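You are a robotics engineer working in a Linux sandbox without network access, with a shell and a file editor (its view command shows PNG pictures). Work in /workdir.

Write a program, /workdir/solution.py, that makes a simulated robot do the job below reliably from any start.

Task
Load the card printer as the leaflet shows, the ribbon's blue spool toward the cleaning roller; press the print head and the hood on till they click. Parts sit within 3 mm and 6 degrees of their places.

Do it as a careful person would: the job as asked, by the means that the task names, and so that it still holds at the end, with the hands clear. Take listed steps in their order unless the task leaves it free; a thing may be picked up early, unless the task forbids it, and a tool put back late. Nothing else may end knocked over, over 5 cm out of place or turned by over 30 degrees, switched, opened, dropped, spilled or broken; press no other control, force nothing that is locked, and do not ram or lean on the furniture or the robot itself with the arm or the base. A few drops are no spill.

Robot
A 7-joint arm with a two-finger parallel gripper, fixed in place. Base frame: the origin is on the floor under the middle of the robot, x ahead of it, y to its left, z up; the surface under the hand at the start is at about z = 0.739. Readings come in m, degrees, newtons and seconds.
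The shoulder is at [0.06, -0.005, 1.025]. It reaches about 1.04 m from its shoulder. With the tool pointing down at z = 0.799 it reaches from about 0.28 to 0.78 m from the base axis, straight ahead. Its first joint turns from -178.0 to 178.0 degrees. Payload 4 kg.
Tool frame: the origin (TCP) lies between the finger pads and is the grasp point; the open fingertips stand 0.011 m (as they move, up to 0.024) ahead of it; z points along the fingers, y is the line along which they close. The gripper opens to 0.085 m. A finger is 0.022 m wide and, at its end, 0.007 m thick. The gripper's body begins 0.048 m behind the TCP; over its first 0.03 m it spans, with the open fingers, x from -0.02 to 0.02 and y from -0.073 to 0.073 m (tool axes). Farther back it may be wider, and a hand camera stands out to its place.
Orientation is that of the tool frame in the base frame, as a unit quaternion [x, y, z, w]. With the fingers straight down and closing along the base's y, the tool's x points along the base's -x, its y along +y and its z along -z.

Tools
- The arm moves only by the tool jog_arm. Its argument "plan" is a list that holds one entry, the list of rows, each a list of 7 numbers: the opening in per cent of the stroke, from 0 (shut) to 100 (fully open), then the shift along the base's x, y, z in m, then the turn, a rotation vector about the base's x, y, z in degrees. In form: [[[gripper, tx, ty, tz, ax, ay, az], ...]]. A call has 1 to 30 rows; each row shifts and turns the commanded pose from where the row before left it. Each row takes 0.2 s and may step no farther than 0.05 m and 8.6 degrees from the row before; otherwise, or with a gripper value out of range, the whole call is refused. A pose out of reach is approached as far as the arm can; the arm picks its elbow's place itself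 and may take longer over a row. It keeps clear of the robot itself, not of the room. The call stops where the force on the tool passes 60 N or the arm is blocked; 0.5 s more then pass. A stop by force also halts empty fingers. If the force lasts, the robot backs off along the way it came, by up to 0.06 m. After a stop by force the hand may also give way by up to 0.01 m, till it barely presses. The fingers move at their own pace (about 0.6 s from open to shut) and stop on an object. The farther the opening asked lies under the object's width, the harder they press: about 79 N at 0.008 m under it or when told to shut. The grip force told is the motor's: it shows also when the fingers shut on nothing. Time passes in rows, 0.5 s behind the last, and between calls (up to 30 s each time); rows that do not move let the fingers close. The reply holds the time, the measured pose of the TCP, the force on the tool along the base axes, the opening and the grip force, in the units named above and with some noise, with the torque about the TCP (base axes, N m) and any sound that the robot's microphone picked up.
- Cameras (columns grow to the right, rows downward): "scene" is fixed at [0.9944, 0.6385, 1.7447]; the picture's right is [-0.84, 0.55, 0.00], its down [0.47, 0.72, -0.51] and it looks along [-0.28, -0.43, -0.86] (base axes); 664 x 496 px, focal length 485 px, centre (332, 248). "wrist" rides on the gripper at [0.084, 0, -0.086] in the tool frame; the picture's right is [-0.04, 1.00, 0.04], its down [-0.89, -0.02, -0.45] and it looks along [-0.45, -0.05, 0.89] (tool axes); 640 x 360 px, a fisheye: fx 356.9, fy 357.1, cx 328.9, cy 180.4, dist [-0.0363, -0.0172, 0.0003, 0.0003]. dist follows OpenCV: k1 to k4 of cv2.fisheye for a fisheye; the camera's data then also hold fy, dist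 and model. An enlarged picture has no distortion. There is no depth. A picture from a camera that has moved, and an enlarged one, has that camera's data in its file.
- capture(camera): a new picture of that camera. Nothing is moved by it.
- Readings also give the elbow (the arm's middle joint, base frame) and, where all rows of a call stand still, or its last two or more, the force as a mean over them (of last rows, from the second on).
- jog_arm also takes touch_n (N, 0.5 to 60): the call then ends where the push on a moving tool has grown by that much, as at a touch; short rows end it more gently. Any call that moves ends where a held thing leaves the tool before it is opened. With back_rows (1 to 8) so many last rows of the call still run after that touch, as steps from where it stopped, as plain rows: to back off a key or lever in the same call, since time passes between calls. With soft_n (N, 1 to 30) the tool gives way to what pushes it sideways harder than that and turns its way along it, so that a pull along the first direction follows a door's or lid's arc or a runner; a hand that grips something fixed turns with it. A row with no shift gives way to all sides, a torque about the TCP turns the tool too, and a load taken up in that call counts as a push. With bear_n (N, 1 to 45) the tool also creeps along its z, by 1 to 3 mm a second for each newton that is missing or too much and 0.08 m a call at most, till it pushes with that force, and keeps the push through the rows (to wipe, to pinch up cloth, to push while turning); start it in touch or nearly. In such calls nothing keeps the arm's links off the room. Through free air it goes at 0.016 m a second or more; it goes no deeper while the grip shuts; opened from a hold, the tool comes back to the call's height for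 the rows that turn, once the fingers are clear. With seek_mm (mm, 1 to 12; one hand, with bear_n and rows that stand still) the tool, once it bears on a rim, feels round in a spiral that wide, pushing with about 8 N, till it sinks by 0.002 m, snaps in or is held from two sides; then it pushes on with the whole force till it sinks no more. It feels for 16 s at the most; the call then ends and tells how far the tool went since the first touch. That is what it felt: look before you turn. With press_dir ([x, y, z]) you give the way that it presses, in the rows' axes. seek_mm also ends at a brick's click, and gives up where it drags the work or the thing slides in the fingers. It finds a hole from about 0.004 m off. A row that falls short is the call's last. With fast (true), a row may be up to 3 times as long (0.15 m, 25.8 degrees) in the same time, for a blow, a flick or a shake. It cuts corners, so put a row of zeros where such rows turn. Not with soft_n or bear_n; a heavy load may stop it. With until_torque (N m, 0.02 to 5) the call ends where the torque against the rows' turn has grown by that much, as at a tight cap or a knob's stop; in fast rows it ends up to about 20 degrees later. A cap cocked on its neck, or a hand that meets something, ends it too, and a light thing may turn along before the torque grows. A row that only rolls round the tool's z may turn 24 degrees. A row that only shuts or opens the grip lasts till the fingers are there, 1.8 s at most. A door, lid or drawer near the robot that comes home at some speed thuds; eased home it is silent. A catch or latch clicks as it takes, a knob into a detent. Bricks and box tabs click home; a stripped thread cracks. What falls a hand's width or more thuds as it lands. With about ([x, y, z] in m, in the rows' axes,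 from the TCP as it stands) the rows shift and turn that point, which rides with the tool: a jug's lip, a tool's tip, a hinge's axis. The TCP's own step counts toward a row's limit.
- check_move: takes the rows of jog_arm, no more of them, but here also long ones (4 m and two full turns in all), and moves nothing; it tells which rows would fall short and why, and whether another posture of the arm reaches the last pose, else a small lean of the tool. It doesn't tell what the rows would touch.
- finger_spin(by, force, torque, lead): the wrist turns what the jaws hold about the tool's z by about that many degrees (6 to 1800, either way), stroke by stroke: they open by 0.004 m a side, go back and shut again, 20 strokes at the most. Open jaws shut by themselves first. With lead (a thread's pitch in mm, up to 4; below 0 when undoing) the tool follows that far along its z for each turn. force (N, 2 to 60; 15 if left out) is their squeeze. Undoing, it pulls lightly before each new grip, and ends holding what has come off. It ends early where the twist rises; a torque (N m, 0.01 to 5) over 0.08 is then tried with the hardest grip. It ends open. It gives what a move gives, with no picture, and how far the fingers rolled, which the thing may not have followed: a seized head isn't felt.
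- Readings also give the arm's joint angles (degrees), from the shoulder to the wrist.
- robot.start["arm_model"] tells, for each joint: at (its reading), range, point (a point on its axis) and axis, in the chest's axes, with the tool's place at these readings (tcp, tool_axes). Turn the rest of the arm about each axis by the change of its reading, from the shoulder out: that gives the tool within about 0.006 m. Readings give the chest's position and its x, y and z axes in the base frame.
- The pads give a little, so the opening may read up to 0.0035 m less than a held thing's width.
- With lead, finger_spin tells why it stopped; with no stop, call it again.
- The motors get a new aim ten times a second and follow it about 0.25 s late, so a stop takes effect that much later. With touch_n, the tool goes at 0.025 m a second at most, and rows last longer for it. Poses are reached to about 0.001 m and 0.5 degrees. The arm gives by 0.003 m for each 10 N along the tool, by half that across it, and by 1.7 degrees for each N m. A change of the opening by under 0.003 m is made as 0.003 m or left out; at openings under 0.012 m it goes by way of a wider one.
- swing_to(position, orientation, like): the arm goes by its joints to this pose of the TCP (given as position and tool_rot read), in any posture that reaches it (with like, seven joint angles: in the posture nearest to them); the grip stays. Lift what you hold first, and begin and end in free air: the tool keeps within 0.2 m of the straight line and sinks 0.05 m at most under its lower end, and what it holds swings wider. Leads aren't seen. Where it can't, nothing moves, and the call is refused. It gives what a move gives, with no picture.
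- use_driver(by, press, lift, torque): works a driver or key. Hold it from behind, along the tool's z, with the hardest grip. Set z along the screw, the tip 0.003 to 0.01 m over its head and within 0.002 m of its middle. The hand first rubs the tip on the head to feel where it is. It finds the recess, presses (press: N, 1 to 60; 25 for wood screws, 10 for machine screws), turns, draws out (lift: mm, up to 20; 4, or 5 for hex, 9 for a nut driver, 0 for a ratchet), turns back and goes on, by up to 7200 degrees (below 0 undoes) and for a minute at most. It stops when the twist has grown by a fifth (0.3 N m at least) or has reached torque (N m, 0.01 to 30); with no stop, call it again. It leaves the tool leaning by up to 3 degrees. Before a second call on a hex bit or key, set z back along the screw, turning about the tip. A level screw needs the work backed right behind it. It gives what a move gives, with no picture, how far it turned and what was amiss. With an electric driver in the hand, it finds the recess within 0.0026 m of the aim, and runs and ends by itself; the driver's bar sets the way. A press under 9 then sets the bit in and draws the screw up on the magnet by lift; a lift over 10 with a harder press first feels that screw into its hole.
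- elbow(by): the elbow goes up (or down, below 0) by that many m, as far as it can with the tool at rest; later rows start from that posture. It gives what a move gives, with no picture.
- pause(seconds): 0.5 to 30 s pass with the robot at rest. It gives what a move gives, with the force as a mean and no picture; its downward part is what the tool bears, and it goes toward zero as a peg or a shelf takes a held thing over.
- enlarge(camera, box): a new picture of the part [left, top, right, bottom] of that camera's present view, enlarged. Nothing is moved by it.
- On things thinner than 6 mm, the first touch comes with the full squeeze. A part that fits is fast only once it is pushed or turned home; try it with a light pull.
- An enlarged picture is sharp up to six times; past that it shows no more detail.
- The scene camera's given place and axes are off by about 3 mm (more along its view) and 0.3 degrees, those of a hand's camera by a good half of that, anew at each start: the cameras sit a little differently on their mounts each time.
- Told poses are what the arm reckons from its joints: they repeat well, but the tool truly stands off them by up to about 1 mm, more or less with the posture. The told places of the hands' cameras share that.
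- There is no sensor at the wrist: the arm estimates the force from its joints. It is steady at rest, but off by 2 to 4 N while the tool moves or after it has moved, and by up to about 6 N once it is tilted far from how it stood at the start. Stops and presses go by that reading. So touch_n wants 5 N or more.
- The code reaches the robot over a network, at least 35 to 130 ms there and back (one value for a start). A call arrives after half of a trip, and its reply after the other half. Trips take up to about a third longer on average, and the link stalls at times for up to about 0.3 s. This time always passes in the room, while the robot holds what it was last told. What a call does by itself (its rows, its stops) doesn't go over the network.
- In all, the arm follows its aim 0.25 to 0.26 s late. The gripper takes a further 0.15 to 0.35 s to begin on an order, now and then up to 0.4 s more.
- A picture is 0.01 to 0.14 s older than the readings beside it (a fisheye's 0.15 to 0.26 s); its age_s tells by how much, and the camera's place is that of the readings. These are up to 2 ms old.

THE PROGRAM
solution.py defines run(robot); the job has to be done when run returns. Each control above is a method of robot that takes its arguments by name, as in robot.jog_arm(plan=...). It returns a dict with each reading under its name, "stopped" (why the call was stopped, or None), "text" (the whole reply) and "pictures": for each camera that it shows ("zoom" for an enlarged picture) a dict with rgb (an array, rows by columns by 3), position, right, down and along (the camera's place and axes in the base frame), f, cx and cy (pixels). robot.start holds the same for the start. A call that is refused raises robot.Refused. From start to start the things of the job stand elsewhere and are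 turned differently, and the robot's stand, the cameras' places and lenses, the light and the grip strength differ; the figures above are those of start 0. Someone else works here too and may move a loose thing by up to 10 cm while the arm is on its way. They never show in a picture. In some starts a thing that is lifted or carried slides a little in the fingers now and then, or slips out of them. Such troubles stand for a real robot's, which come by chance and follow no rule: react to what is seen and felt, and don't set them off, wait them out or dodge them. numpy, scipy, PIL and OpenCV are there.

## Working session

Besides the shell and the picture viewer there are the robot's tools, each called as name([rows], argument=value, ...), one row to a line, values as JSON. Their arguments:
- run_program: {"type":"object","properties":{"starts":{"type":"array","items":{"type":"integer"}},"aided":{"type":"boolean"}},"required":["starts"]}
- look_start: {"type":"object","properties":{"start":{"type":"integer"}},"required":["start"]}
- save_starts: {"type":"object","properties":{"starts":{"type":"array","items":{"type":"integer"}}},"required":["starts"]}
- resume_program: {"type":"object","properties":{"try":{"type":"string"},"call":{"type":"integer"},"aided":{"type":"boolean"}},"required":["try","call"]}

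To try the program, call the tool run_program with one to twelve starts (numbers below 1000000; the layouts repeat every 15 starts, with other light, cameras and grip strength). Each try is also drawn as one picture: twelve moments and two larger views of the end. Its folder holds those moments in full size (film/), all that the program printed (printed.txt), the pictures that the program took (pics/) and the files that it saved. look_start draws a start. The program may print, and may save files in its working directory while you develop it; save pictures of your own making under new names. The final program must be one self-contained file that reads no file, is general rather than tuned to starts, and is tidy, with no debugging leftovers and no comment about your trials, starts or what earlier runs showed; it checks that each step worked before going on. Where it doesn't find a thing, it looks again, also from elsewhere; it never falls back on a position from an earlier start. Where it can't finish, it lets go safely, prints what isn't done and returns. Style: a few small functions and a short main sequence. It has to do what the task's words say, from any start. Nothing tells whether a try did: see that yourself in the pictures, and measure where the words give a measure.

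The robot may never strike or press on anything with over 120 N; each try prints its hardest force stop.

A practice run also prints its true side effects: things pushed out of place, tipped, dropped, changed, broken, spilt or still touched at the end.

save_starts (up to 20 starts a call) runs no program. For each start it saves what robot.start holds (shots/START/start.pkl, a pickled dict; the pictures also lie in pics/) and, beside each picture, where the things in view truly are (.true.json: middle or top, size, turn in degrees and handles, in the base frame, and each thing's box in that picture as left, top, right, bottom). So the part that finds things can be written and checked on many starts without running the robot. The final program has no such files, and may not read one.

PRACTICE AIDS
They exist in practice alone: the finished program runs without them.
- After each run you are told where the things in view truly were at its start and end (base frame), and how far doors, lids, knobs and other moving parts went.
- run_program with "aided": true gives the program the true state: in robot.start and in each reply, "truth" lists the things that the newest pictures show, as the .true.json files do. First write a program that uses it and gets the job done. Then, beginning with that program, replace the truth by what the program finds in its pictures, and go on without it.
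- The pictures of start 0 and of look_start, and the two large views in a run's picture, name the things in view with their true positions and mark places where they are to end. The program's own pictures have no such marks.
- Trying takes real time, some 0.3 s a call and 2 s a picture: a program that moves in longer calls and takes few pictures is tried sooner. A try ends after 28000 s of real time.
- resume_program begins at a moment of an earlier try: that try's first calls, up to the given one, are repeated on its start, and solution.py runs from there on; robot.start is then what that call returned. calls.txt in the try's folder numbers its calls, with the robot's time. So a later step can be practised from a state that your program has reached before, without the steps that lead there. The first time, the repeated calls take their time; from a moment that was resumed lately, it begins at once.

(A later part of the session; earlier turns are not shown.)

```bash
cd /workdir/dev; ls; cat build.sh; ls /workdir/runs | tail; wc -l p*.py
```

```text
build.sh
cal.py
cal2.py
cal3.py
cal4.py
carry.py
chk.py
col.py
dimfit.py
ed.py
fall.py
feas.py
first.py
fit1.py
fit2.py
fits.py
ht.py
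ins.py
js.py
last.py
layouts.json
lf.py
lib.py
lint.py
lk.py
lk2.py
mc.py
off.py
p0_head.py
p1_geometry.py
p2_things.py
p3_vision.py
p4_arm.py
p5_bench.py
p6_plan.py
p7_job.py
p8_run.py
p9_debug.py
p9_drag.txt
p9_drop.txt
p9_off.txt
rb.py
seat.py
sg.py
slips.py
t1.py
t2.py
t3.py
t4.py
tab.py
tab2.py
tint.py
tk.py
tr.py
u.py
vw.py
#!/bin/sh
cd /workdir/dev; cat p[0-8]_*.py > lib.py
if [ "$1" = final ]; then cp lib.py ../solution.py; else cat lib.py ${1:-p9_debug.py} > ../solution.py; fi
python3 -c "import ast;ast.parse(open('../solution.py').read())"; wc -l ../solution.py
036_start59
036_start60
037_start55
037_start56
038_start61
038_start62
038_start63
038_start64
038_start65
038_start66
   26 p0_head.py
  218 p1_geometry.py
  122 p2_things.py
  302 p3_vision.py
  156 p4_arm.py
  259 p5_bench.py
  205 p6_plan.py
  241 p7_job.py
   18 p8_run.py
   50 p9_debug.py
 1597 total
```

```bash
cd /workdir/dev; cat p0_head.py p1_geometry.py p2_things.py
```

```text
"""Load the card printer: roller, ribbon, print head, hood, cards, weight and catcher, in that order.

Each thing is described by a few boxes and drums. These are found in the pictures by colour, fitted
to the pictures' edges, and used to plan grips and paths that touch nothing else.
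"""
from contextlib import suppress
from copy import copy
from dataclasses import dataclass, replace
from functools import cached_property, lru_cache
from itertools import chain, islice, product, takewhile
from operator import itemgetter

import cv2
import numpy as np
from numpy.linalg import inv, norm
from scipy.spatial.transform import Rotation

MM = 0.001
HAIR = 0.2 * MM
UP = np.array([0.0, 0.0, 1.0])


class Setback(Exception):
    """A step did not work out and has to be tried afresh."""


# ---------------------------------------------------------------- geometry

def shift(x=0.0, y=0.0, z=0.0):
    pose = np.eye(4)
    pose[:3, 3] = x, y, z
    return pose


def turn(x=0.0, y=0.0, z=0.0):
    """Pose of a rotation vector in degrees."""
    pose = np.eye(4)
    pose[:3, :3] = cv2.Rodrigues(np.radians([x, y, z], dtype=float))[0]
    return pose


def frame(x, y, z, origin):
    return np.r_[np.c_[x, y, z, origin], [[0, 0, 0, 1.0]]]


def nudge(step):
    return shift(*step[:3]) @ turn(*step[3:6])


def apply(pose, points):
    return points @ pose[:3, :3].T + pose[:3, 3]


def unit(vectors):
    return vectors / np.maximum(norm(vectors, axis=-1, keepdims=True), 1e-12)


def difference(start, end):
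    """Shift (m) and turn (degrees), along the base's axes, from one pose to another."""
    rotation = Rotation.from_matrix(end[:3, :3] @ start[:3, :3].T)
    return end[:3, 3] - start[:3, 3], rotation.as_rotvec(degrees=True)


def spread(low, high, spacing):
    """Points strung evenly between two ends, which are left out."""
    count = max(1, round(norm(high - low) / spacing))
    return low + np.outer((np.arange(count) + 0.5) / count, high - low)


class Solid:
    """A convex outline in mm, drawn out along an axis."""

    def __init__(self, paint, outline, span, axis):
        self.paint = paint
        low, high = (np.roll(np.c_[outline, [end] * len(outline)], axis + 1, 1) * MM for end in sorted(span))
        up = np.eye(3)[axis]
        sides = unit(np.cross(np.roll(low, -1, 0) - low, up))
        self.corners = np.r_[low, high]
        self.normals = np.r_[sides, [up, -up]]
        self.offsets = (self.corners @ self.normals.T).max(0)
        self.edges = [edge for i in range(len(outline)) for edge in (
            (low[i - 1], low[i], sides[i - 1], -up), (high[i - 1], high[i], sides[i - 1], up),
            (low[i], high[i], sides[i - 1], sides[i]))]

    def distance(self, points):
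        """Exact for a box, a lower bound otherwise; negative inside."""
        heights = self.normals @ points.T - self.offsets[:, None]
        if len(self.normals) != 6:
            return heights.max(0)
        return norm(np.maximum(heights, 0), axis=0) + np.minimum(heights.max(0), 0)

    def enter(self, points, rays):
        """Share of each ray's length at which it enters the solid; infinite where it misses."""
        room, rate = self.offsets[:, None] - self.normals @ points.T, self.normals @ rays.T + 1e-12
        first = np.where(rate < 0, room / rate, 0).max(0)
        last = np.where(rate > 0, room / rate, 1).min(0)
        return np.where(first < last, first, np.inf)

    def skin(self, spacing):
        """Points over the surface, with their normals."""
        low, high = self.corners.min(0), self.corners.max(0)
        axes = [spread(low[i:i + 1], high[i:i + 1], spacing)[:, 0] for i in range(3)]
        found = []
        for axis, sign in product(range(3), (-1, 1)):
            starts = np.array(list(product(*[[sign] if i == axis else axes[i] for i in range(3)])))
            ray = -2.0 * sign * np.eye(3)[[axis]]
            share = self.enter(starts, ray)
            points = starts[share < 1] + share[share < 1, None] * ray
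            normals = self.normals[(points @ self.normals.T - self.offsets).argmax(1)]
            found.append(np.c_[points, normals][sign * normals[:, axis] > 0.7])
        return np.concatenate(found)


class Shape:
    """A union of solids, with sample points on its skin and on its edges."""

    def __init__(self, pieces):
        self.solids = [Solid(*piece) for piece in pieces]
        self.corners = np.concatenate([solid.corners for solid in self.solids])
        self.middle = (self.corners.min(0) + self.corners.max(0)) / 2
        self.size = np.ptp(self.corners, axis=0)
        self.radius = norm(self.corners - self.middle, axis=1).max()
        self.spacing = spacing = max(2.5 * MM, self.radius / 32)
        skin = np.concatenate([solid.skin(1.5 * spacing) for solid in self.solids])
        skin = skin[self.paint_at(skin[:, :3] + HAIR * skin[:, 3:]) < 0]
        self.skin, self.normals = np.split(np.random.default_rng(0).permutation(skin), 2, 1)
        self.paints = self.paint_at(self.skin - HAIR * self.normals)
        edges = np.array([(point, unit(b - a), left, right) for solid in self.solids
                          for a, b, left, right in solid.edges for point in spread(a, b, spacing)])
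        self.edges = edges[self.stand_out(edges, HAIR) & self.stand_out(edges, 2 * MM)]

    def stand_out(self, edges, probe):
        """Which edges are neither buried nor mere seams in a face, judged at that distance from them."""
        own, beside, across, opposite = (self.paint_at(edges[:, 0] + probe * (i * edges[:, 2] + j * edges[:, 3]))
                                         for i, j in ((-1, -1), (1, -1), (-1, 1), (1, 1)))
        buried = (beside >= 0) & (across >= 0) & (opposite >= 0)
        seam = (opposite < 0) & (own >= 0) & ((beside == own) != (across == own))
        return ~buried & ~seam

    def paint_at(self, points):
        paints = np.full(len(points), -1)
        for solid in self.solids:
            paints[solid.distance(points) < 0] = solid.paint
        return paints

    def distance(self, points):
        return np.min([solid.distance(points) for solid in self.solids], 0)

    def hides(self, points, eye):
        """What lies right at the eye, as a camera's own housing does, hides nothing."""
        starts = points + MM * unit(eye - points)
        return np.any([solid.enter(starts, eye - starts) < 0.9 for solid in self.solids], 0)


def box(paint, x, y, z):
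    """A span given as one number reaches that far to both sides."""
    (x0, x1), (y0, y1), z = (sorted(span) if np.ndim(span) else (-span, span) for span in (x, y, z))
    return [(paint, [(x0, y0), (x1, y0), (x1, y1), (x0, y1)], z, 2)]


def pair(paint, x, y, z):
    return box(paint, x, y, z) + box(paint, x, (-y[0], -y[1]), z)


def walls(paint, x, y, z, thickness):
    return (pair(paint, x, (y - thickness, y), z)
            + box(paint, (x - thickness, x), y - thickness, z) + box(paint, (-x, thickness - x), y - thickness, z))


def drum(paint, middle, radius, span, axis):
    angles = np.linspace(0, 2 * np.pi, 24, endpoint=False)
    return [(paint, middle + radius * np.c_[np.cos(angles), np.sin(angles)], span, axis)]


@dataclass(frozen=True, eq=False)
class Thing:
    """A shape at its size and place."""

    name: str
    shape: Shape
    pose: np.ndarray
    scale: float = 1.0

    def outward(self, points):
        return apply(self.pose, points * self.scale)

    def inward(self, points):
        return (points - self.pose[:3, 3]) @ self.pose[:3, :3] / self.scale

    @cached_property
    def middle(self):
        return self.outward(self.shape.middle)

    @property
    def radius(self):
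        return self.shape.radius * self.scale

    @property
    def foot(self):
        """The point under its middle at the height of its lowest corner."""
        return np.array([*self.middle[:2], self.outward(self.shape.corners)[:, 2].min()])

    def near(self, pose, distance, angle):
        return norm(self.at(pose).middle - self.middle) < distance and norm(difference(self.pose, pose)[1]) < angle

    def at(self, pose):
        return replace(self, pose=pose)

    def stepped(self, step):
        """Shifted and turned along the base's axes, and grown by the seventh number."""
        origin = self.pose[:3, 3]
        return replace(self, pose=shift(*origin) @ nudge(step) @ shift(*-origin) @ self.pose,
                       scale=self.scale * (1 + step[6]))

    def resting(self, attitude, spot):
        """Turned as given, with its foot on the spot."""
        turned = self.at(frame(*attitude[:3, :3].T, (0, 0, 0)))
        return self.at(shift(*(spot - turned.foot)) @ turned.pose)

    def distance(self, points, within=0.1):
        distances = np.full(len(points), within)
        local = self.inward(points)
        near = (abs(local - self.shape.middle) < self.shape.size / 2 + within).all(1)
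        if near.any():
            distances[near] = np.minimum(self.shape.distance(local[near]) * self.scale, within)
        return distances

    def plainness(self, edges, eye):
        """How plainly edges should show: fully on the contour, faintly at other corners, else not at all."""
        facing = np.einsum("ik,ijk->ij", self.inward(eye) - edges[:, 0], edges[:, 2:])
        return np.where(facing.prod(1) < 0, 1, 0.35 * ((edges[:, 2] * edges[:, 3]).sum(1) < 0.8))

    def hides(self, points, eye):
        hidden = norm(np.cross(self.middle - eye, unit(points - eye)), axis=1) < self.radius
        if hidden.any():
            hidden[hidden] = self.shape.hides(self.inward(points[hidden]), self.inward(eye))
        return hidden


def room(points, things, within=0.1):
    """How far points are from the nearest of the things, up to a limit."""
    return np.min([np.full(len(points), within), *(thing.distance(points, within) for thing in things)], 0)


# ---------------------------------------------------------------- the things, in mm at nominal size

TABLE, WHITE, DARK, GREEN, BLUE, PINK, CYAN, ORANGE, METAL, SLATE, BROWN, PALE = range(12)
DELICATE = (PINK, CYAN, PALE)   # the ribbon and the roller's tacky face
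TABLE_SIZE = np.array([805, 1240])


def printer_pieces():
    """The printer, with x from the card hopper to the output tray."""
    stations = (-196.5, -192.8, -167.5, -131.5, -106.2, -86, -61, -48, 25, 44, 77, 90.5)
    openings = (0, 27.5, 56, 27.5, 0, 40.5, 0, 44.5, 55.5, 44.5, 0)
    deck = sum((pair(WHITE, x, (half, 65), (24, 86.5)) for *x, half in zip(stations, stations[1:], openings)), [])
    shell = (pair(WHITE, (-196.5, 90.5), (65, 75), (24, 88))
             + box(WHITE, (-206.5, -196.5), 65, (24, 88)) + box(WHITE, (90.5, 100.5), 65, (24, 88))
             + sum((drum(WHITE, corner, 10, (24, 88), 2) for corner in product((-196.5, 90.5), (-65, 65))), []))
    floors = (box(DARK, (-192.8, -106.2), 27.5, (24, 46)) + pair(WHITE, (-167.5, -131.5), (27.5, 56), (24, 50))
              + box(DARK, (-86, -61), 40.5, (24, 60))
              + box(DARK, (-48, 77), 44.5, (24, 46)) + pair(WHITE, (25, 44), (44.5, 55.5), (24, 79)))
    pins = pair(DARK, (-89, -85.3), (47, 61.7), (86.5, 93.5)) + pair(DARK, (81.3, 85), (47, 61.7), (86.5, 93.5))
    tray = (pair(DARK, (97, 206.5), (30.5, 40), (0, 23)) + box(DARK, (97, 106), 30.5, (0, 23))
            + box(DARK, (199, 206.5), 30.5, (0, 23)) + box(DARK, (106, 199), 30.5, (0, 15.7)))
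    return deck + shell + floors + pins + tray


def spool(ribbon, hub, x, radius):
    return (drum(ribbon, (21, x), radius - 1.4, (-30, 30), 1)
            + drum(hub, (21, x), radius, (30, 40.6), 1) + drum(hub, (21, x), radius, (-40.6, -30), 1))


PIECES = {
    "printer": printer_pieces(),
    "leaflet": [(WHITE, [(-89, 1.5), (-86.4, 0), (55.9, 246.5), (53.3, 248)], (-196, 196), 0),
                (WHITE, [(-86.4, 0), (90, 0), (-16, 122)], (-196, 196), 0)],
    "head rest": box(BROWN, 24.7, 44.7, (0, 18)),
    "cleaning roller": (box(GREEN, 11.7, 39.7, (25, 28)) + pair(GREEN, 11.7, (36.1, 39.7), (0, 25))
                        + box(GREEN, 6, 15.7, (28, 49.6)) + drum(PALE, (12, 0), 9.8, (-36.1, 36.1), 1)),
    "ribbon cassette": (pair(DARK, 61.7, (40.6, 43.6), (0, 31.4)) + box(DARK, (-15.4, -2.6), 40.6, (30, 42))
                        + box(DARK, (-15.4, -2.6), 16.6, (42, 65.4))
                        + spool(PINK, BLUE, -40, 20) + spool(DARK, WHITE, 45, 12)
                        + box(PINK, (-19, 2), 30, (3.2, 3.7)) + box(CYAN, (2, 23), 30, (3.2, 3.7))),
    "print head": box(METAL, 7.7, 31.7, (0, 24)) + box(METAL, 8.7, 54.8, (24, 32.8)) + box(ORANGE, 5.7, 14.8, (32.8, 54.6)),
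    "hood": walls(SLATE, 90.4, 65.5, (0, 28.7), 3) + box(SLATE, 90.4, 65.5, (28.7, 31.7)) + box(SLATE, 29.5, 7.8, (31.7, 57.3)),
    "card stack": box(WHITE, 42.6, 26.8, (0, 37.8)),
    "card weight": box(METAL, 42.2, 26.5, (0, 3.9)) + drum(DARK, (0, 0), 11, (3.9, 26), 2),
    "card catcher": walls(BLUE, 45.7, 29.7, (0, 35.8), 2.2) + box(BLUE, 43.5, 27.5, (0, 3)),
}


@dataclass(frozen=True)
class Handle:
    middle: tuple           # x and y of an upright piece that the jaws can close on
    halves: tuple           # its half sizes along x and y
    floors: tuple           # heights that the fingertips may reach down to
    closings: range         # directions (degrees from x) along which the jaws may close
    squeeze: float = 12     # how far under its width the jaws are sent
    cost: float = 0


@dataclass(frozen=True)
class Part:
    seat: tuple             # x and z of its foot in the printer
    depth: float            # how far it sinks from the first contact to its seat
    handles: list
    turns: tuple = (0, 180)  # ways round in which it may be seated
    leans: tuple = (0,)     # angles about its x from which it settles into its seat by itself
    latch: float = 0        # how far above its seat a latch holds it, till it is pressed and clicks


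ANY_WAY, ALONG_X, ALONG_Y = range(0, 180, 15), [0], [90]
PARTS = {
    "cleaning roller": Part((-73.5, 60), 28, [Handle((0, 0), (6, 15.7), (31,), ANY_WAY)]),
    "ribbon cassette": Part((14.5, 46), 42, [Handle((-9, 0), (6.4, 16.6), (45,), ANY_WAY)], turns=(0,)),
    "print head": Part((34.5, 55), 33, [Handle((0, 0), (5.7, 14.8), (35,), ALONG_X + ALONG_Y)], latch=8),
    "hood": Part((-2, 88), 7, [Handle((0, 0), (29.5, 7.8), (35,), ALONG_X + ALONG_Y)], latch=2),
    "card stack": Part((-149.5, 46), 42, [Handle((0, 0), (42.6, 26.8), (16, 22), ALONG_Y, squeeze=5)]),
    "card weight": Part((-149.5, 84), 4, [Handle((0, 0), (11, 11), (8,), ANY_WAY)]),
    "card catcher": Part((152.5, 15.7), 8.5, [
        Handle((0, 0), (45.7, 29.7), (14, 22), ALONG_Y, squeeze=4),
        *(Handle((x, 0), (1.1, 20), (16,), ALONG_X, cost=60) for x in (-44.6, 44.6)),
        *(Handle((0, y), (30, 1.1), (16,), ALONG_Y, cost=60) for y in (-28.6, 28.6))], leans=(0, -9, 9)),
}

# The ways in which the loose things may lie about.
UPRIGHT, ON_SIDE, ON_END = np.eye(4), turn(y=-90), turn(x=90)
ATTITUDES = {name: [UPRIGHT] for name in PARTS} | {
    "cleaning roller": [UPRIGHT, ON_SIDE], "print head": [turn(y=-88), UPRIGHT], "head rest": [UPRIGHT, ON_SIDE, ON_END]}
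TUMBLED = [UPRIGHT] + [turn(x=tilt) @ turn(z=side) for tilt in (20, 42, 66, 90, 135, 158, 180)
                       for side in range(0, 360, 45 if tilt < 60 else 90)]

# Points over a finger's pad, from the middle of its tip.
PAD = MM * np.array(list(product(range(-10, 11, 2), [0], range(-35, 0, 2))))


def fingertip(gap):
    """How far the fingertips stand ahead of the tool's origin (mm) at an opening (mm)."""
    return np.sqrt(57 ** 2 - (gap / 2 - 6) ** 2) - 32.7


@lru_cache(maxsize=None)
def hand_shape(gap):
    """Gripper and cameras in the tool frame, at an opening in whole mm."""
    tip, pad = fingertip(gap), gap / 2
    fingers = (pair(DARK, 11, (pad, pad + 7), (tip - 38, tip)) + pair(DARK, 8, (pad + 7, pad + 13.5), (tip - 38, tip - 5))
               + pair(DARK, 15, (pad, pad + 33), (tip - 56, tip - 38))
               + pair(DARK, 20, (0, 63 + gap / 8), (-98, tip - 56)))
    body = drum(DARK, (0, 0), 38, (-200, -98), 2) + box(DARK, (-56, -30), 18, (-123, -83))
    cameras = box(DARK, (38, 112), 25, (-128, -88)) + box(DARK, (35, 80), 47, (-169, -138))
    return Shape(fingers + body + cameras)


@lru_cache(maxsize=None)
def link_shape(length):
    return Shape(drum(WHITE, (0, 0), 50, (-45, length), 2))


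def link(start, end):
    """One of the arm's links."""
    z = unit(end - start)
    x = unit(np.cross(z, (0.1, 1, 0.1)))
    return Thing("arm", link_shape(round(norm(end - start) / MM, -1)), frame(x, np.cross(z, x), z, start))
```

```bash
cd /workdir/dev; cat p3_vision.py p4_arm.py
```

```text
# ---------------------------------------------------------------- seeing

# Mean and spread of each paint's lightness, red less green and blue less green, relative to the table.
TINTS = np.array([
    [(-0.1, 0.0, 0.0), (0.35, 0.016, 0.02)], [(0.38, 0.05, 0.05), (0.22, 0.02, 0.022)],
    [(-0.85, 0.035, 0.065), (0.4, 0.03, 0.035)], [(-0.65, -0.19, -0.13), (0.4, 0.06, 0.07)],
    [(-0.75, -0.07, 0.3), (0.5, 0.06, 0.08)], [(-0.45, 0.36, 0.2), (0.4, 0.1, 0.06)],
    [(-0.95, -0.2, 0.16), (0.45, 0.08, 0.05)], [(-0.35, 0.33, -0.12), (0.3, 0.07, 0.06)],
    [(0.05, 0.04, 0.045), (0.5, 0.02, 0.026)], [(-0.6, 0.01, 0.095), (0.35, 0.022, 0.028)],
    [(-0.32, 0.16, -0.05), (0.3, 0.04, 0.04)], [(-0.15, -0.03, 0.11), (0.45, 0.04, 0.045)]], np.float32)
LOOKALIKES = {METAL: (WHITE, DARK, SLATE), PALE: (WHITE,), DARK: (SLATE,), SLATE: (DARK,)}

# Likeness that ends a search, that will do if a search yields no better, and that will do where a thing is expected.
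SURE, FOUND, CONFIRMED = 0.45, 0.3, 0.17

# Leeway of a fit: shifts (m), turns (degrees) and growth.
FIXED = np.full(7, 1e-7)
SLIDING = np.array([0.02, 0.02, 1e-7, 1e-7, 1e-7, 10, 1e-7])
UNSIZED = np.array([0.02, 0.02, 0.01, 0.02, 0.02, 10, 0.05])
FREE = np.array([0.005, 0.005, 0.005, 5, 5, 5, 1e-7])
MOUNT_ERROR = {"wrist": np.repeat([0.002, 0.004, 0.25], (2, 1, 3)), "scene": np.repeat([0.005, 0.01, 0.4], (2, 1, 3))}
ARM_ERROR = {"wrist": np.repeat([0.0006, 0.06], 3)}


def camera_pose(picture):
    return frame(picture["right"], picture["down"], picture["along"], picture["position"])


class View:
    """An undistorted picture with its camera's place."""

    def __init__(self, camera, picture, mount, limbs, table_colour):
        self.camera, self.mount, self.limbs, self.table_colour = camera, mount, limbs, table_colour
        self.told = camera_pose(picture)
        self.focal, self.centre = picture["f"], np.array([picture["cx"], picture["cy"]]) - 0.5
        self.image = cv2.GaussianBlur(picture["rgb"].astype(np.float32), (0, 0), 0.9)
        self.size = np.array(self.image.shape[1::-1])

    @property
    def pose(self):
        return self.told @ self.mount

    @property
    def eye(self):
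        return self.pose[:3, 3]

    def project(self, points):
        local = apply(inv(self.pose), points)
        return local[..., :2] / np.maximum(local[..., 2:], 1e-4) * self.focal + self.centre

    def frames(self, pixels):
        return ((pixels > 3) & (pixels < self.size - 4)).all(-1)

    def shows(self, points, things):
        shown = self.frames(self.project(points))
        for thing in (*things, *self.limbs):
            shown[shown] = ~thing.hides(points[shown], self.eye)
        return shown

    def sketch(self, things):
        """The paint that these things should show at each pixel."""
        canvas = np.full(self.size[::-1], TABLE, np.uint8)
        solids = [(thing.outward(solid.corners), solid.paint) for thing in things for solid in thing.shape.solids]
        for corners, paint in sorted(solids, key=lambda solid: solid[0][:, 2].max()):
            if ((corners - self.eye) @ self.pose[:3, 2] > 5 * MM).all():
                cv2.fillConvexPoly(canvas, cv2.convexHull(self.project(corners).round().astype(np.int32)), paint)
        return canvas

    def uncovered(self, things):
        """A mask of the picture without its border, the hand and these things."""
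        return np.pad(self.sketch([*things, *self.limbs])[1:-1, 1:-1] == TABLE, 1).astype(np.float32)

    def discounting(self, things):
        """A copy in which a colour counts less where one of these things accounts for it."""
        view, sketch = copy(self), self.sketch(things)
        view.paints = np.array([np.where(np.isin(sketch, (paint, *LOOKALIKES.get(paint, ()))), 0.4 * suited, suited)
                                for paint, suited in enumerate(self.paints)])
        return view

    def cells(self, pixels):
        """Rows and columns of the picture at these pixels."""
        whole = np.clip(pixels + 0.5, 0, self.size - 1).astype(int)
        return whole[..., 1], whole[..., 0]

    @cached_property
    def paints(self):
        """For each paint, a map of how well the pixels suit it, from 0 to 1."""
        red, green, blue = np.moveaxis(self.image / self.table_colour, -1, 0)
        total = red + green + blue + 0.15
        tint = np.stack([np.log(total / 3.15), (red - green) / total, (blue - green) / total], -1)
        odds = np.array([np.exp(-0.5 * (((tint - mean) / width) ** 2).sum(-1)) / width.prod() for mean, width in TINTS])
        maps = odds / (odds + odds[TABLE] + odds.max(0) / 30 + 1)
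        maps[TABLE] = odds[TABLE] / (odds[TABLE] + odds[1:].max(0) + 10)
        return maps * self.uncovered([])

    def suits(self, paints, points):
        return self.paints[(paints, *self.cells(self.project(points)))]

    def outline(self, thing, others):
        """The thing's edge samples that this view should show."""
        edges = thing.shape.edges[thing.plainness(thing.shape.edges, self.eye) > 0]
        return edges[self.shows(thing.outward(edges[:, 0]), [thing, *others])]

    def match(self, thing, edges, reach):
        """Looks across each edge for a step of colour: its direction, offset, strength and the span searched."""
        points = thing.outward(edges[:, 0])
        pixels = self.project(points)
        along = unit(self.project(thing.outward(edges[:, 0] + MM * edges[:, 1])) - pixels)
        across = along[:, ::-1] * (1, -1)
        span = max(2.0, reach * self.focal / np.median(norm(points - self.eye, axis=1)))
        offsets = np.arange(-round(2 * span) - 2, round(2 * span) + 3) / 2
        lines = pixels[:, None] + offsets[:, None] * across[:, None]
        colours = np.mean([cv2.remap(self.image, (lines + side * along[:, None]).astype(np.float32), None,
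                                     cv2.INTER_LINEAR, borderMode=cv2.BORDER_REPLICATE) for side in range(-2, 3)], 0)
        slope = norm(colours[:, 2:] - colours[:, :-2], axis=2)
        before, here, after = slope[:, :-2], slope[:, 1:-1], slope[:, 2:]
        peaks = here * ((here >= before) & (here > after))
        best = np.arange(len(edges)), (np.sqrt(peaks) * np.exp(-(offsets[2:-2] / span) ** 2)).argmax(1)
        fraction = (before - after)[best] / np.minimum((before - 2 * here + after)[best], -1e-6)
        return across, offsets[2:-2][best[1]] + np.clip(fraction, -1, 1) / 4, np.clip((peaks[best] - 2) / 4, 0, 1), span


def fit(leeways, views, others=(), reaches=(5, 4, 3, 2, 1.5, 1, 1), sway=None):
    """Moves things, each within its leeway, till their edges lie on those of the pictures.

    The cameras named in sway may move as well; the views keep that correction.
    """
    first, sway = list(leeways), sway or {}
    things, mounts = first, [view.mount for view in views]
    widths = np.concatenate([*leeways.values(), *sway.values()])
    columns = {camera: 7 * len(first) + 6 * i + np.arange(6) for i, camera in enumerate(sway)}
    steps = np.zeros(len(widths))
    for count, reach in enumerate(reaches):
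        if count % 3 == 0:
            outlines = [(i, view, view.outline(thing, [*others, *things[:i], *things[i + 1:]]))
                        for i, thing in enumerate(things) for view in views]
        stiffness, pull = np.diag(widths ** -2), -steps / widths ** 2
        for i, view, edges in outlines:
            if not len(edges):
                continue
            across, offsets, strengths, span = view.match(things[i], edges, reach * MM)
            points = things[i].outward(edges[:, 0])
            local, arms = apply(inv(view.pose), points), points - things[i].pose[:3, 3]
            gain = np.c_[across, -(across * local[:, :2]).sum(1) / local[:, 2]] * view.focal / local[:, 2:]
            base_gain = gain @ view.pose[:3, :3].T
            rates = np.zeros((len(edges), len(widths)))
            rates[:, 7 * i:7 * i + 7] = np.c_[base_gain, np.radians(np.cross(arms, base_gain)), (base_gain * arms).sum(1)]
            if view.camera in sway:
                rates[:, columns[view.camera]] = -np.c_[gain, np.radians(np.cross(local, gain))]
            weights = 0.15 * strengths * things[i].plainness(edges, view.eye) / (1 + (3 * offsets / span) ** 2)
            stiffness += rates.T @ (rates * weights[:, None])
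            pull += rates.T @ (weights * offsets)
        steps += np.linalg.solve(stiffness, pull)
        things = [thing.stepped(steps[7 * i:7 * i + 7]) for i, thing in enumerate(first)]
        for view, mount in zip(views, mounts):
            if view.camera in sway:
                view.mount = mount @ nudge(steps[columns[view.camera]])
    return things


def likeness(thing, views, others=()):
    """How well the pictures bear out the thing's edges and colours at this place, from 0 to 1.

    A place counts for little if hardly any of the thing would show there, or if it lies within another thing.
    """
    skin, paints = thing.outward(thing.shape.skin[:800]), thing.shape.paints[:800]
    unshaded = (thing.shape.normals[:800] @ thing.pose[2, :3] > 0.3) | (paints == DARK)
    samples = np.r_[np.flatnonzero(unshaded), np.flatnonzero(~unshaded)[::8]]
    hits, weights, colours = [np.zeros(10)], [np.ones(10)], [np.zeros(5)]
    for view in views:
        outline = view.outline(thing, others)
        if len(outline):
            _, offsets, strengths, span = view.match(thing, outline, MM)
            hits.append(strengths * (abs(offsets) < 0.6 * span))
            weights.append(np.maximum(hits[-1], thing.plainness(outline, view.eye)))
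        shown = samples[view.shows(skin[samples], [thing, *others])]
        colours.append(view.suits(paints[shown], skin[shown]))
    hits, weights, colours = map(np.concatenate, (hits, weights, colours))
    buried = (room(skin[:200], others, MM) < -2 * MM).mean()
    return hits.sum() / weights.sum() * colours.sum() / max(len(colours), len(views) * len(samples) / 8) / (1 + 10 * buried)


def grid(middle, half_x, half_y, spacing):
    xs, ys = (np.arange(-half, half + spacing / 2, spacing) for half in (half_x, half_y))
    return middle + np.array(list(product(xs, ys, [0.0])))


def stencil(thing):
    """Points on top of a thing with their paints, the rarer ones favoured, and points on the table round it."""
    skin, normals = thing.outward(thing.shape.skin), thing.shape.normals @ thing.pose[:3, :3].T
    top = (normals[:, 2] > 0.3) & ~thing.hides(skin, thing.middle + 100 * UP)
    flat = skin[top] * (1, 1, 0)
    ring = flat + unit(flat) * (0.006 + thing.radius / 10)
    ring = ring[~thing.hides(flat + 0.8 * (ring - flat), thing.middle + 100 * UP)]
    count, paints = int(40 + 600 * thing.radius), thing.shape.paints[top]
    chosen = np.argsort(np.arange(len(paints)) * np.sqrt(np.bincount(paints)[paints]))[:count]
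    return skin[top][chosen], paints[chosen], ring[:count // 2]


def guesses(thing, attitude, spots, views, others, count, apart=0.7):
    """The places at which the thing's colours fit best, if it rests in this attitude on one of the spots.

    The share apart of a place's score goes by how bare the table is round it.
    """
    model = thing.resting(attitude, (0, 0, 0))
    top, paints, ring = stencil(model)
    masks = [view.uncovered(others) for view in views]

    def agreement(points, paints):
        cells = [view.cells(view.project(points)) for view in views]
        suited = sum((view.paints[(paints, *cell)] * mask[cell]).mean(-1) for view, mask, cell in zip(views, masks, cells))
        return suited / (0.2 + sum(mask[cell].mean(-1) for mask, cell in zip(masks, cells)))

    def score(yaw):
        surround = bare(spots[:, None] + apply(turn(z=yaw), ring), views).mean(1) if apart else 1
        return agreement(spots[:, None] + apply(turn(z=yaw), top), paints) ** 2 * (1 - apart + apart * surround)

    core = spots[:, None] + top[:12] * (0.4, 0.4, 1)
    spots = spots[sum(agreement(core, paint) for paint in set(paints)) > 0.4]
    yaws = np.arange(0, 360, np.clip(0.6 / thing.radius, 5, 12))
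    scores = np.stack([score(yaw) for yaw in yaws], 1)
    found = []
    while len(found) < count and scores.max(initial=0) > 0.05:
        spot, yaw = np.unravel_index(scores.argmax(), scores.shape)
        found.append(model.at(shift(*spots[spot]) @ turn(z=yaws[yaw]) @ model.pose))
        alike = abs((yaws - yaws[yaw] + 180) % 360 - 180) < 25
        scores[np.ix_(norm(spots - spots[spot], axis=1) < min(thing.radius / 3, 0.02), alike)] = 0
        scores[norm(spots - spots[spot], axis=1) < thing.radius] *= 0.9
    return found


def bare(points, views):
    """How surely some picture shows the bare table at these points, from 0 to 1."""
    return np.max([view.suits(TABLE, points) for view in views], 0)


def colour_breaks(middle, ways, views):
    """For each of these like directions, and each 5 mm out along it, the share of a line on which the table's colour ends."""
    spots, probe, level, breaks = grid(middle, 0.55, 1.1, 0.005), 0.012 * unit(ways.mean(0)), 0, 0
    for view in views:
        inner, outer = view.cells(view.project(spots - probe)), view.cells(view.project(spots + probe))
        on_table = view.paints[TABLE][inner] * view.uncovered([])[outer]
        contrast = norm(view.image[outer] - view.image[inner], axis=1) / norm(view.table_colour)
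        level, breaks = level + on_table, breaks + on_table * np.maximum(1 - view.paints[TABLE][outer], contrast > 0.1)
    lines = (((spots - middle) @ way / 0.005).clip(0, 219).astype(int) for way in ways)
    return cv2.blur(np.array([np.bincount(line, breaks, 220) / (np.bincount(line, level, 220) + 20) for line in lines]), (5, 1))


def table_edges(middle, views):
    """The table's two axes and its span along each, from pairs of breaks in its colour that lie about its size apart."""
    turns = np.array([turn(z=yaw)[:3, :2].T for yaw in np.arange(-15, 15.1, 0.5)])
    shares = np.array([[colour_breaks(middle, side * turns[:, axis], views) for side in (-1, 1)] for axis in (0, 1)])
    best = (shares ** 4).sum((0, 1, 3)).argmax()
    pairs = 0.005 * np.array(list(product(np.arange(0.5, shares.shape[-1]), repeat=2)))
    spans = [pairs[np.argmax(np.add.outer(low, high).ravel() - ((pairs.sum(1) - size) / 0.07) ** 2)] * (-1, 1)
             for (low, high), size in zip(shares[:, :, best], TABLE_SIZE * MM)]
    return turns[best], (turns[best] @ middle)[:, None] + spans


def best_fit(candidates, leeway, views, others, reaches=(7, 5, 4, 3, 2, 1.5, 1, 1)):
    """Fits each candidate; gives the best likeness and the thing that has it."""
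    fitted = [fit({thing: leeway}, views, others, reaches)[0] for thing in candidates]
    return max(((likeness(thing, views, others), thing) for thing in fitted), key=itemgetter(0), default=(0, None))


def size_up(candidates, views, others):
    """The best fit for a large thing of unknown size; it is tried anew from all round, since inner lines can mislead it."""
    best, ways = (0, None), 0.025 * np.array([(0, 0), (1, 0), (-1, 0), (0, 1), (0, -1)])
    while candidates:
        score, found = best_fit(candidates, UNSIZED, views, others, (20, 15, 12, 9, 7, 5, 3, 2, 1))
        candidates = [found.stepped(np.r_[way, np.zeros(4), growth])
                      for way, growth in product(ways, (-0.06, 0, 0.1)) if score > best[0] + 0.02]
        best = max(best, (score, found), key=itemgetter(0))
    return best


def close_in(candidates, views, others):
    """The best fit from rough guesses in any attitude; the best few are shaken and fitted anew while in doubt."""
    chance, finds = np.random.default_rng(0), []
    for enough in np.linspace(0.7, FOUND, 6):
        finds = sorted(finds + [best_fit([thing], 2 * FREE, views, others) for thing in candidates], key=itemgetter(0))[-6:]
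        if finds[-1][0] > enough:
            break
        candidates = [thing.stepped(chance.normal(0, FREE * (1.5, 1.5, 1.5, 1.5, 1.5, 4, 0))) for _, thing in finds * 6]
    return finds[-1]


def track(thing, leeway, views, others):
    """Like best_fit, starting from the thing, and then from all round it for as long as that clearly helps."""
    hops = np.diag([MM] * 3 + [1.2] * 3 + [0])[leeway > np.repeat([2 * MM, 2, 1], (3, 3, 1))]
    reaches = (4, 3, 2, 1.5, 1, 1)
    score, thing = best_fit([thing], leeway, views, others, reaches)
    for hop, skipped in ((6, 0), (2, 3)):
        while True:
            better, found = best_fit(map(thing.stepped, hop * np.r_[hops, -hops]), leeway, views, others, reaches[skipped:])
            way, rotation = norm(found.middle - thing.middle) / MM, norm(difference(thing.pose, found.pose)[1])
            if better < score * (1 + way / 25 + rotation / 50) + 0.005:
                break
            score, thing = better, found
    return score, thing


# ---------------------------------------------------------------- the arm

STROKE = 85
LINK_ROOM = (0.059, 0.057, 0.052)   # kept free round the axes of the upper arm, the forearm and the wrist


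class Arm:
    """The robot's kinematics and its plain moves."""

    def __init__(self, robot):
        self.robot, self.reading, self.opening, self.clicked = robot, robot.start, STROKE, False
        self.aim, model = self.tool[:3, 3], robot.start["arm_model"]
        self.chest = frame(*robot.start["chest axes"], robot.start["chest position"])
        self.zero, self.pivots, self.axes, self.limits = (np.array(model[key]) for key in ("at", "point", "axis", "range"))
        self.home = frame(*model["tool_axes"], model["tcp"])
        (self.shoulder, elbow, wrist), tool = self.skeleton(np.zeros(7))
        self.shoulder[:2] = apply(self.chest, self.pivots[0])[:2]
        self.upper, self.fore, self.hand = np.diff([self.shoulder[2], elbow[2], wrist[2], tool[2, 3]])

    @property
    def tool(self):
        return frame(*Rotation.from_quat(self.reading["tool_rot"]).as_matrix().T, self.reading["position"])

    @property
    def joints(self):
        return np.array(self.reading["joint angles"])

    @property
    def force(self):
        return np.array(self.reading.get("mean force", self.reading["wrist_force"]))

    @property
    def holding(self):
        return self.gap > self.opening + 0.8 and self.reading["gripper_force"] > 5

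    @property
    def gap(self):
        return float(np.clip(self.reading["finger_gap"] / MM, 0, STROKE))

    def skeleton(self, joints):
        """Shoulder, elbow and wrist, and the tool's pose."""
        chain, pivots = self.chest, []
        for pivot, axis, angle in zip(self.pivots, self.axes, joints - self.zero):
            pivots.append(apply(chain, pivot))
            chain = chain @ shift(*pivot) @ turn(*unit(axis) * angle) @ shift(*-pivot)
        return np.array(pivots[1::2]), chain @ self.home

    def limbs(self):
        """The hand and the links, as they stand in the cameras' way."""
        shoulder, elbow, wrist = self.skeleton(self.joints)[0]
        return [Thing("hand", hand_shape(round(self.gap)), self.tool),
                link(shoulder, elbow), link(elbow, wrist), link(wrist, wrist + 0.11 * self.tool[:3, 2])]

    def postures(self, tools):
        """Joint angles with the elbow straight up for a stack of tool poses; NaN where out of reach."""
        x, y, z = (tools[:, :3, 3] - self.hand * tools[:, :3, 2] - self.shoulder).T
        heading, out = np.arctan2(y, x), np.hypot(x, y)
        with np.errstate(invalid="ignore"):
            bend = np.arccos((out ** 2 + z ** 2 - self.upper ** 2 - self.fore ** 2) / (2 * self.upper * self.fore))
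        lean = np.arctan2(out, z) - np.arctan2(self.fore * np.sin(bend), self.upper + self.fore * np.cos(bend))
        forearm = Rotation.from_euler("ZY", np.nan_to_num(np.c_[heading, lean + bend])).as_matrix()
        wrist = forearm.transpose(0, 2, 1) @ tools[:, :3, :3] * (-1, -1, 1)
        sign = np.where(wrist[:, 0, 2] < 0, -1, 1)
        twist = -np.arctan2(sign * wrist[:, 1, 2], sign * wrist[:, 0, 2])
        roll = -np.arctan2(sign * wrist[:, 2, 1], -sign * wrist[:, 2, 0])
        return np.degrees(np.c_[heading, lean, 0 * bend, bend, twist, sign * np.arccos(wrist[:, 2, 2].clip(-1, 1)), roll])

    def play(self, joints):
        return np.minimum(joints - self.limits[:, 0], self.limits[:, 1] - joints)

    def strain(self, tools):
        """A cost for nearing the joints' ends or a straight wrist; infinite where a pose can't be taken."""
        joints = self.postures(tools)
        cost = (np.maximum(np.array([20, 20, 20, 38, 20, 15, 25]) - self.play(joints), 0) ** 2).sum(1) / 8
        cost += np.maximum(18 - abs(joints[:, 5]), 0) ** 2 / 8
        return np.where((self.play(joints) > [5, 5, 5, 10, 5, 4, 8]).all(1), cost, np.inf)

    def nearest_posture(self, tool, joints=None):
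        """The posture for a pose, with the wrist flipped over if that is how it already stands."""
        posture = self.postures(tool[None])[0]
        if not (self.play(posture) > 0).all():
            raise Setback("the arm does not reach there")
        flipped = posture * (1, 1, 1, 1, 1, -1, 1) - 180 * np.sign(posture) * (0, 0, 0, 0, 1, 0, 1)
        return flipped if norm(flipped - (self.joints if joints is None else joints)) < 60 else posture

    def ways_up(self, joints):
        """Chains of postures that lift the tool in a line and then by the shoulder, at the cost of their heights.

        An outstretched arm hardly rises, so it is drawn in as well.
        """
        tool, stretch = self.skeleton(joints)[1], np.clip((48 - joints[3]) / 15, 0, 1)
        way = UP - stretch * unit((tool[:3, 3] - self.shoulder) * (1, 1, 0))
        tools = np.array([shift(*height * way) for height in (0.05, 0.1)]) @ tool
        lifts = [self.nearest_posture(lifted, joints) for lifted in tools[np.isfinite(self.strain(tools))]]
        for lift, angle in product([joints, *lifts], (0, 2, 4, 7, 10, 14, 20, 30, 42)):
            if norm(lift - joints) < 60 and angle <= max(lift[1], 0):
                raised = lift - angle * np.eye(7)[1]
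                yield self.skeleton(raised)[1][2, 3] + 0.2 * stretch * (lift is joints), [joints, lift, raised]

    def swing_to(self, tool, joints):
        self.reading = self.robot.swing_to(position=tool[:3, 3].tolist(), like=joints.tolist(),
                                           orientation=Rotation.from_matrix(tool[:3, :3]).as_quat().tolist())
        self.aim = (self.tool if self.reading["stopped"] else tool)[:3, 3]
        return not self.reading["stopped"]

    def swing(self, joints, halvings=4):
        """Goes to a posture by the joints, in smaller steps if that is refused; False if the move was stopped."""
        tool = self.skeleton(joints)[1]
        with suppress(self.robot.Refused):
            return self.swing_to(tool, joints)
        if norm(joints - self.joints) < 25 or not halvings:
            return self.glide(tool)
        return all(self.swing(posture, halvings - 1) for posture in np.linspace(self.joints, joints, 3)[1:])

    def jog(self, steps, **options):
        rows = [[100 * self.opening / STROKE, *map(float, step)] for step in steps]
        self.reading = self.robot.jog_arm(plan=[rows], **options)
        self.clicked |= any(sound in self.reading.get("heard", "") for sound in ("snap", "click"))
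        through = not (self.reading["stopped"] or "out of reach" in self.reading["text"])
        self.aim = self.aim + np.sum(steps, 0)[:3] if through else self.tool[:3, 3]
        return through

    def glide(self, goal, speed=0.06, **options):
        """Goes straight to a pose at about that speed (m/s); False if the move was stopped or fell short."""
        way, rotation = difference(self.tool, goal)
        count = int(np.clip(np.ceil(max(norm(way) / (0.2 * speed), norm(rotation) / 4)), 1, 28))
        return self.jog([np.r_[way, rotation] / count] * count + [np.zeros(6)] * 2, **options)

    def line_up(self, goal):
        """Goes to a pose and makes up for what the arm falls short."""
        for _ in range(4):
            self.glide(goal, speed=0.02)
            if norm(difference(self.tool, goal)[0][:2]) < 0.5 * MM:
                break

    def rise(self, height, **options):
        return self.glide(shift(z=height) @ self.tool, **options)

    def feel_round(self):
        """Bears down lightly and circles, so that a load on a rim drops into its pocket; then aims where it stands."""
        self.jog([np.zeros(6)] * 3, bear_n=8, seek_mm=4, press_dir=[0, 0, -1])
        with suppress(self.robot.Refused):
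            self.swing_to(self.tool, self.joints)

    def ease(self):
        """Takes back the part of the last push by which the arm has only given way."""
        self.jog([np.r_[self.tool[:3, 3] - self.aim, 0, 0, 0] / 3] * 3)

    def set_jaws(self, opening):
        self.opening = float(np.clip(opening, 0, STROKE))
        self.settle()

    def settle(self):
        self.jog([np.zeros(6)] * 3)
```

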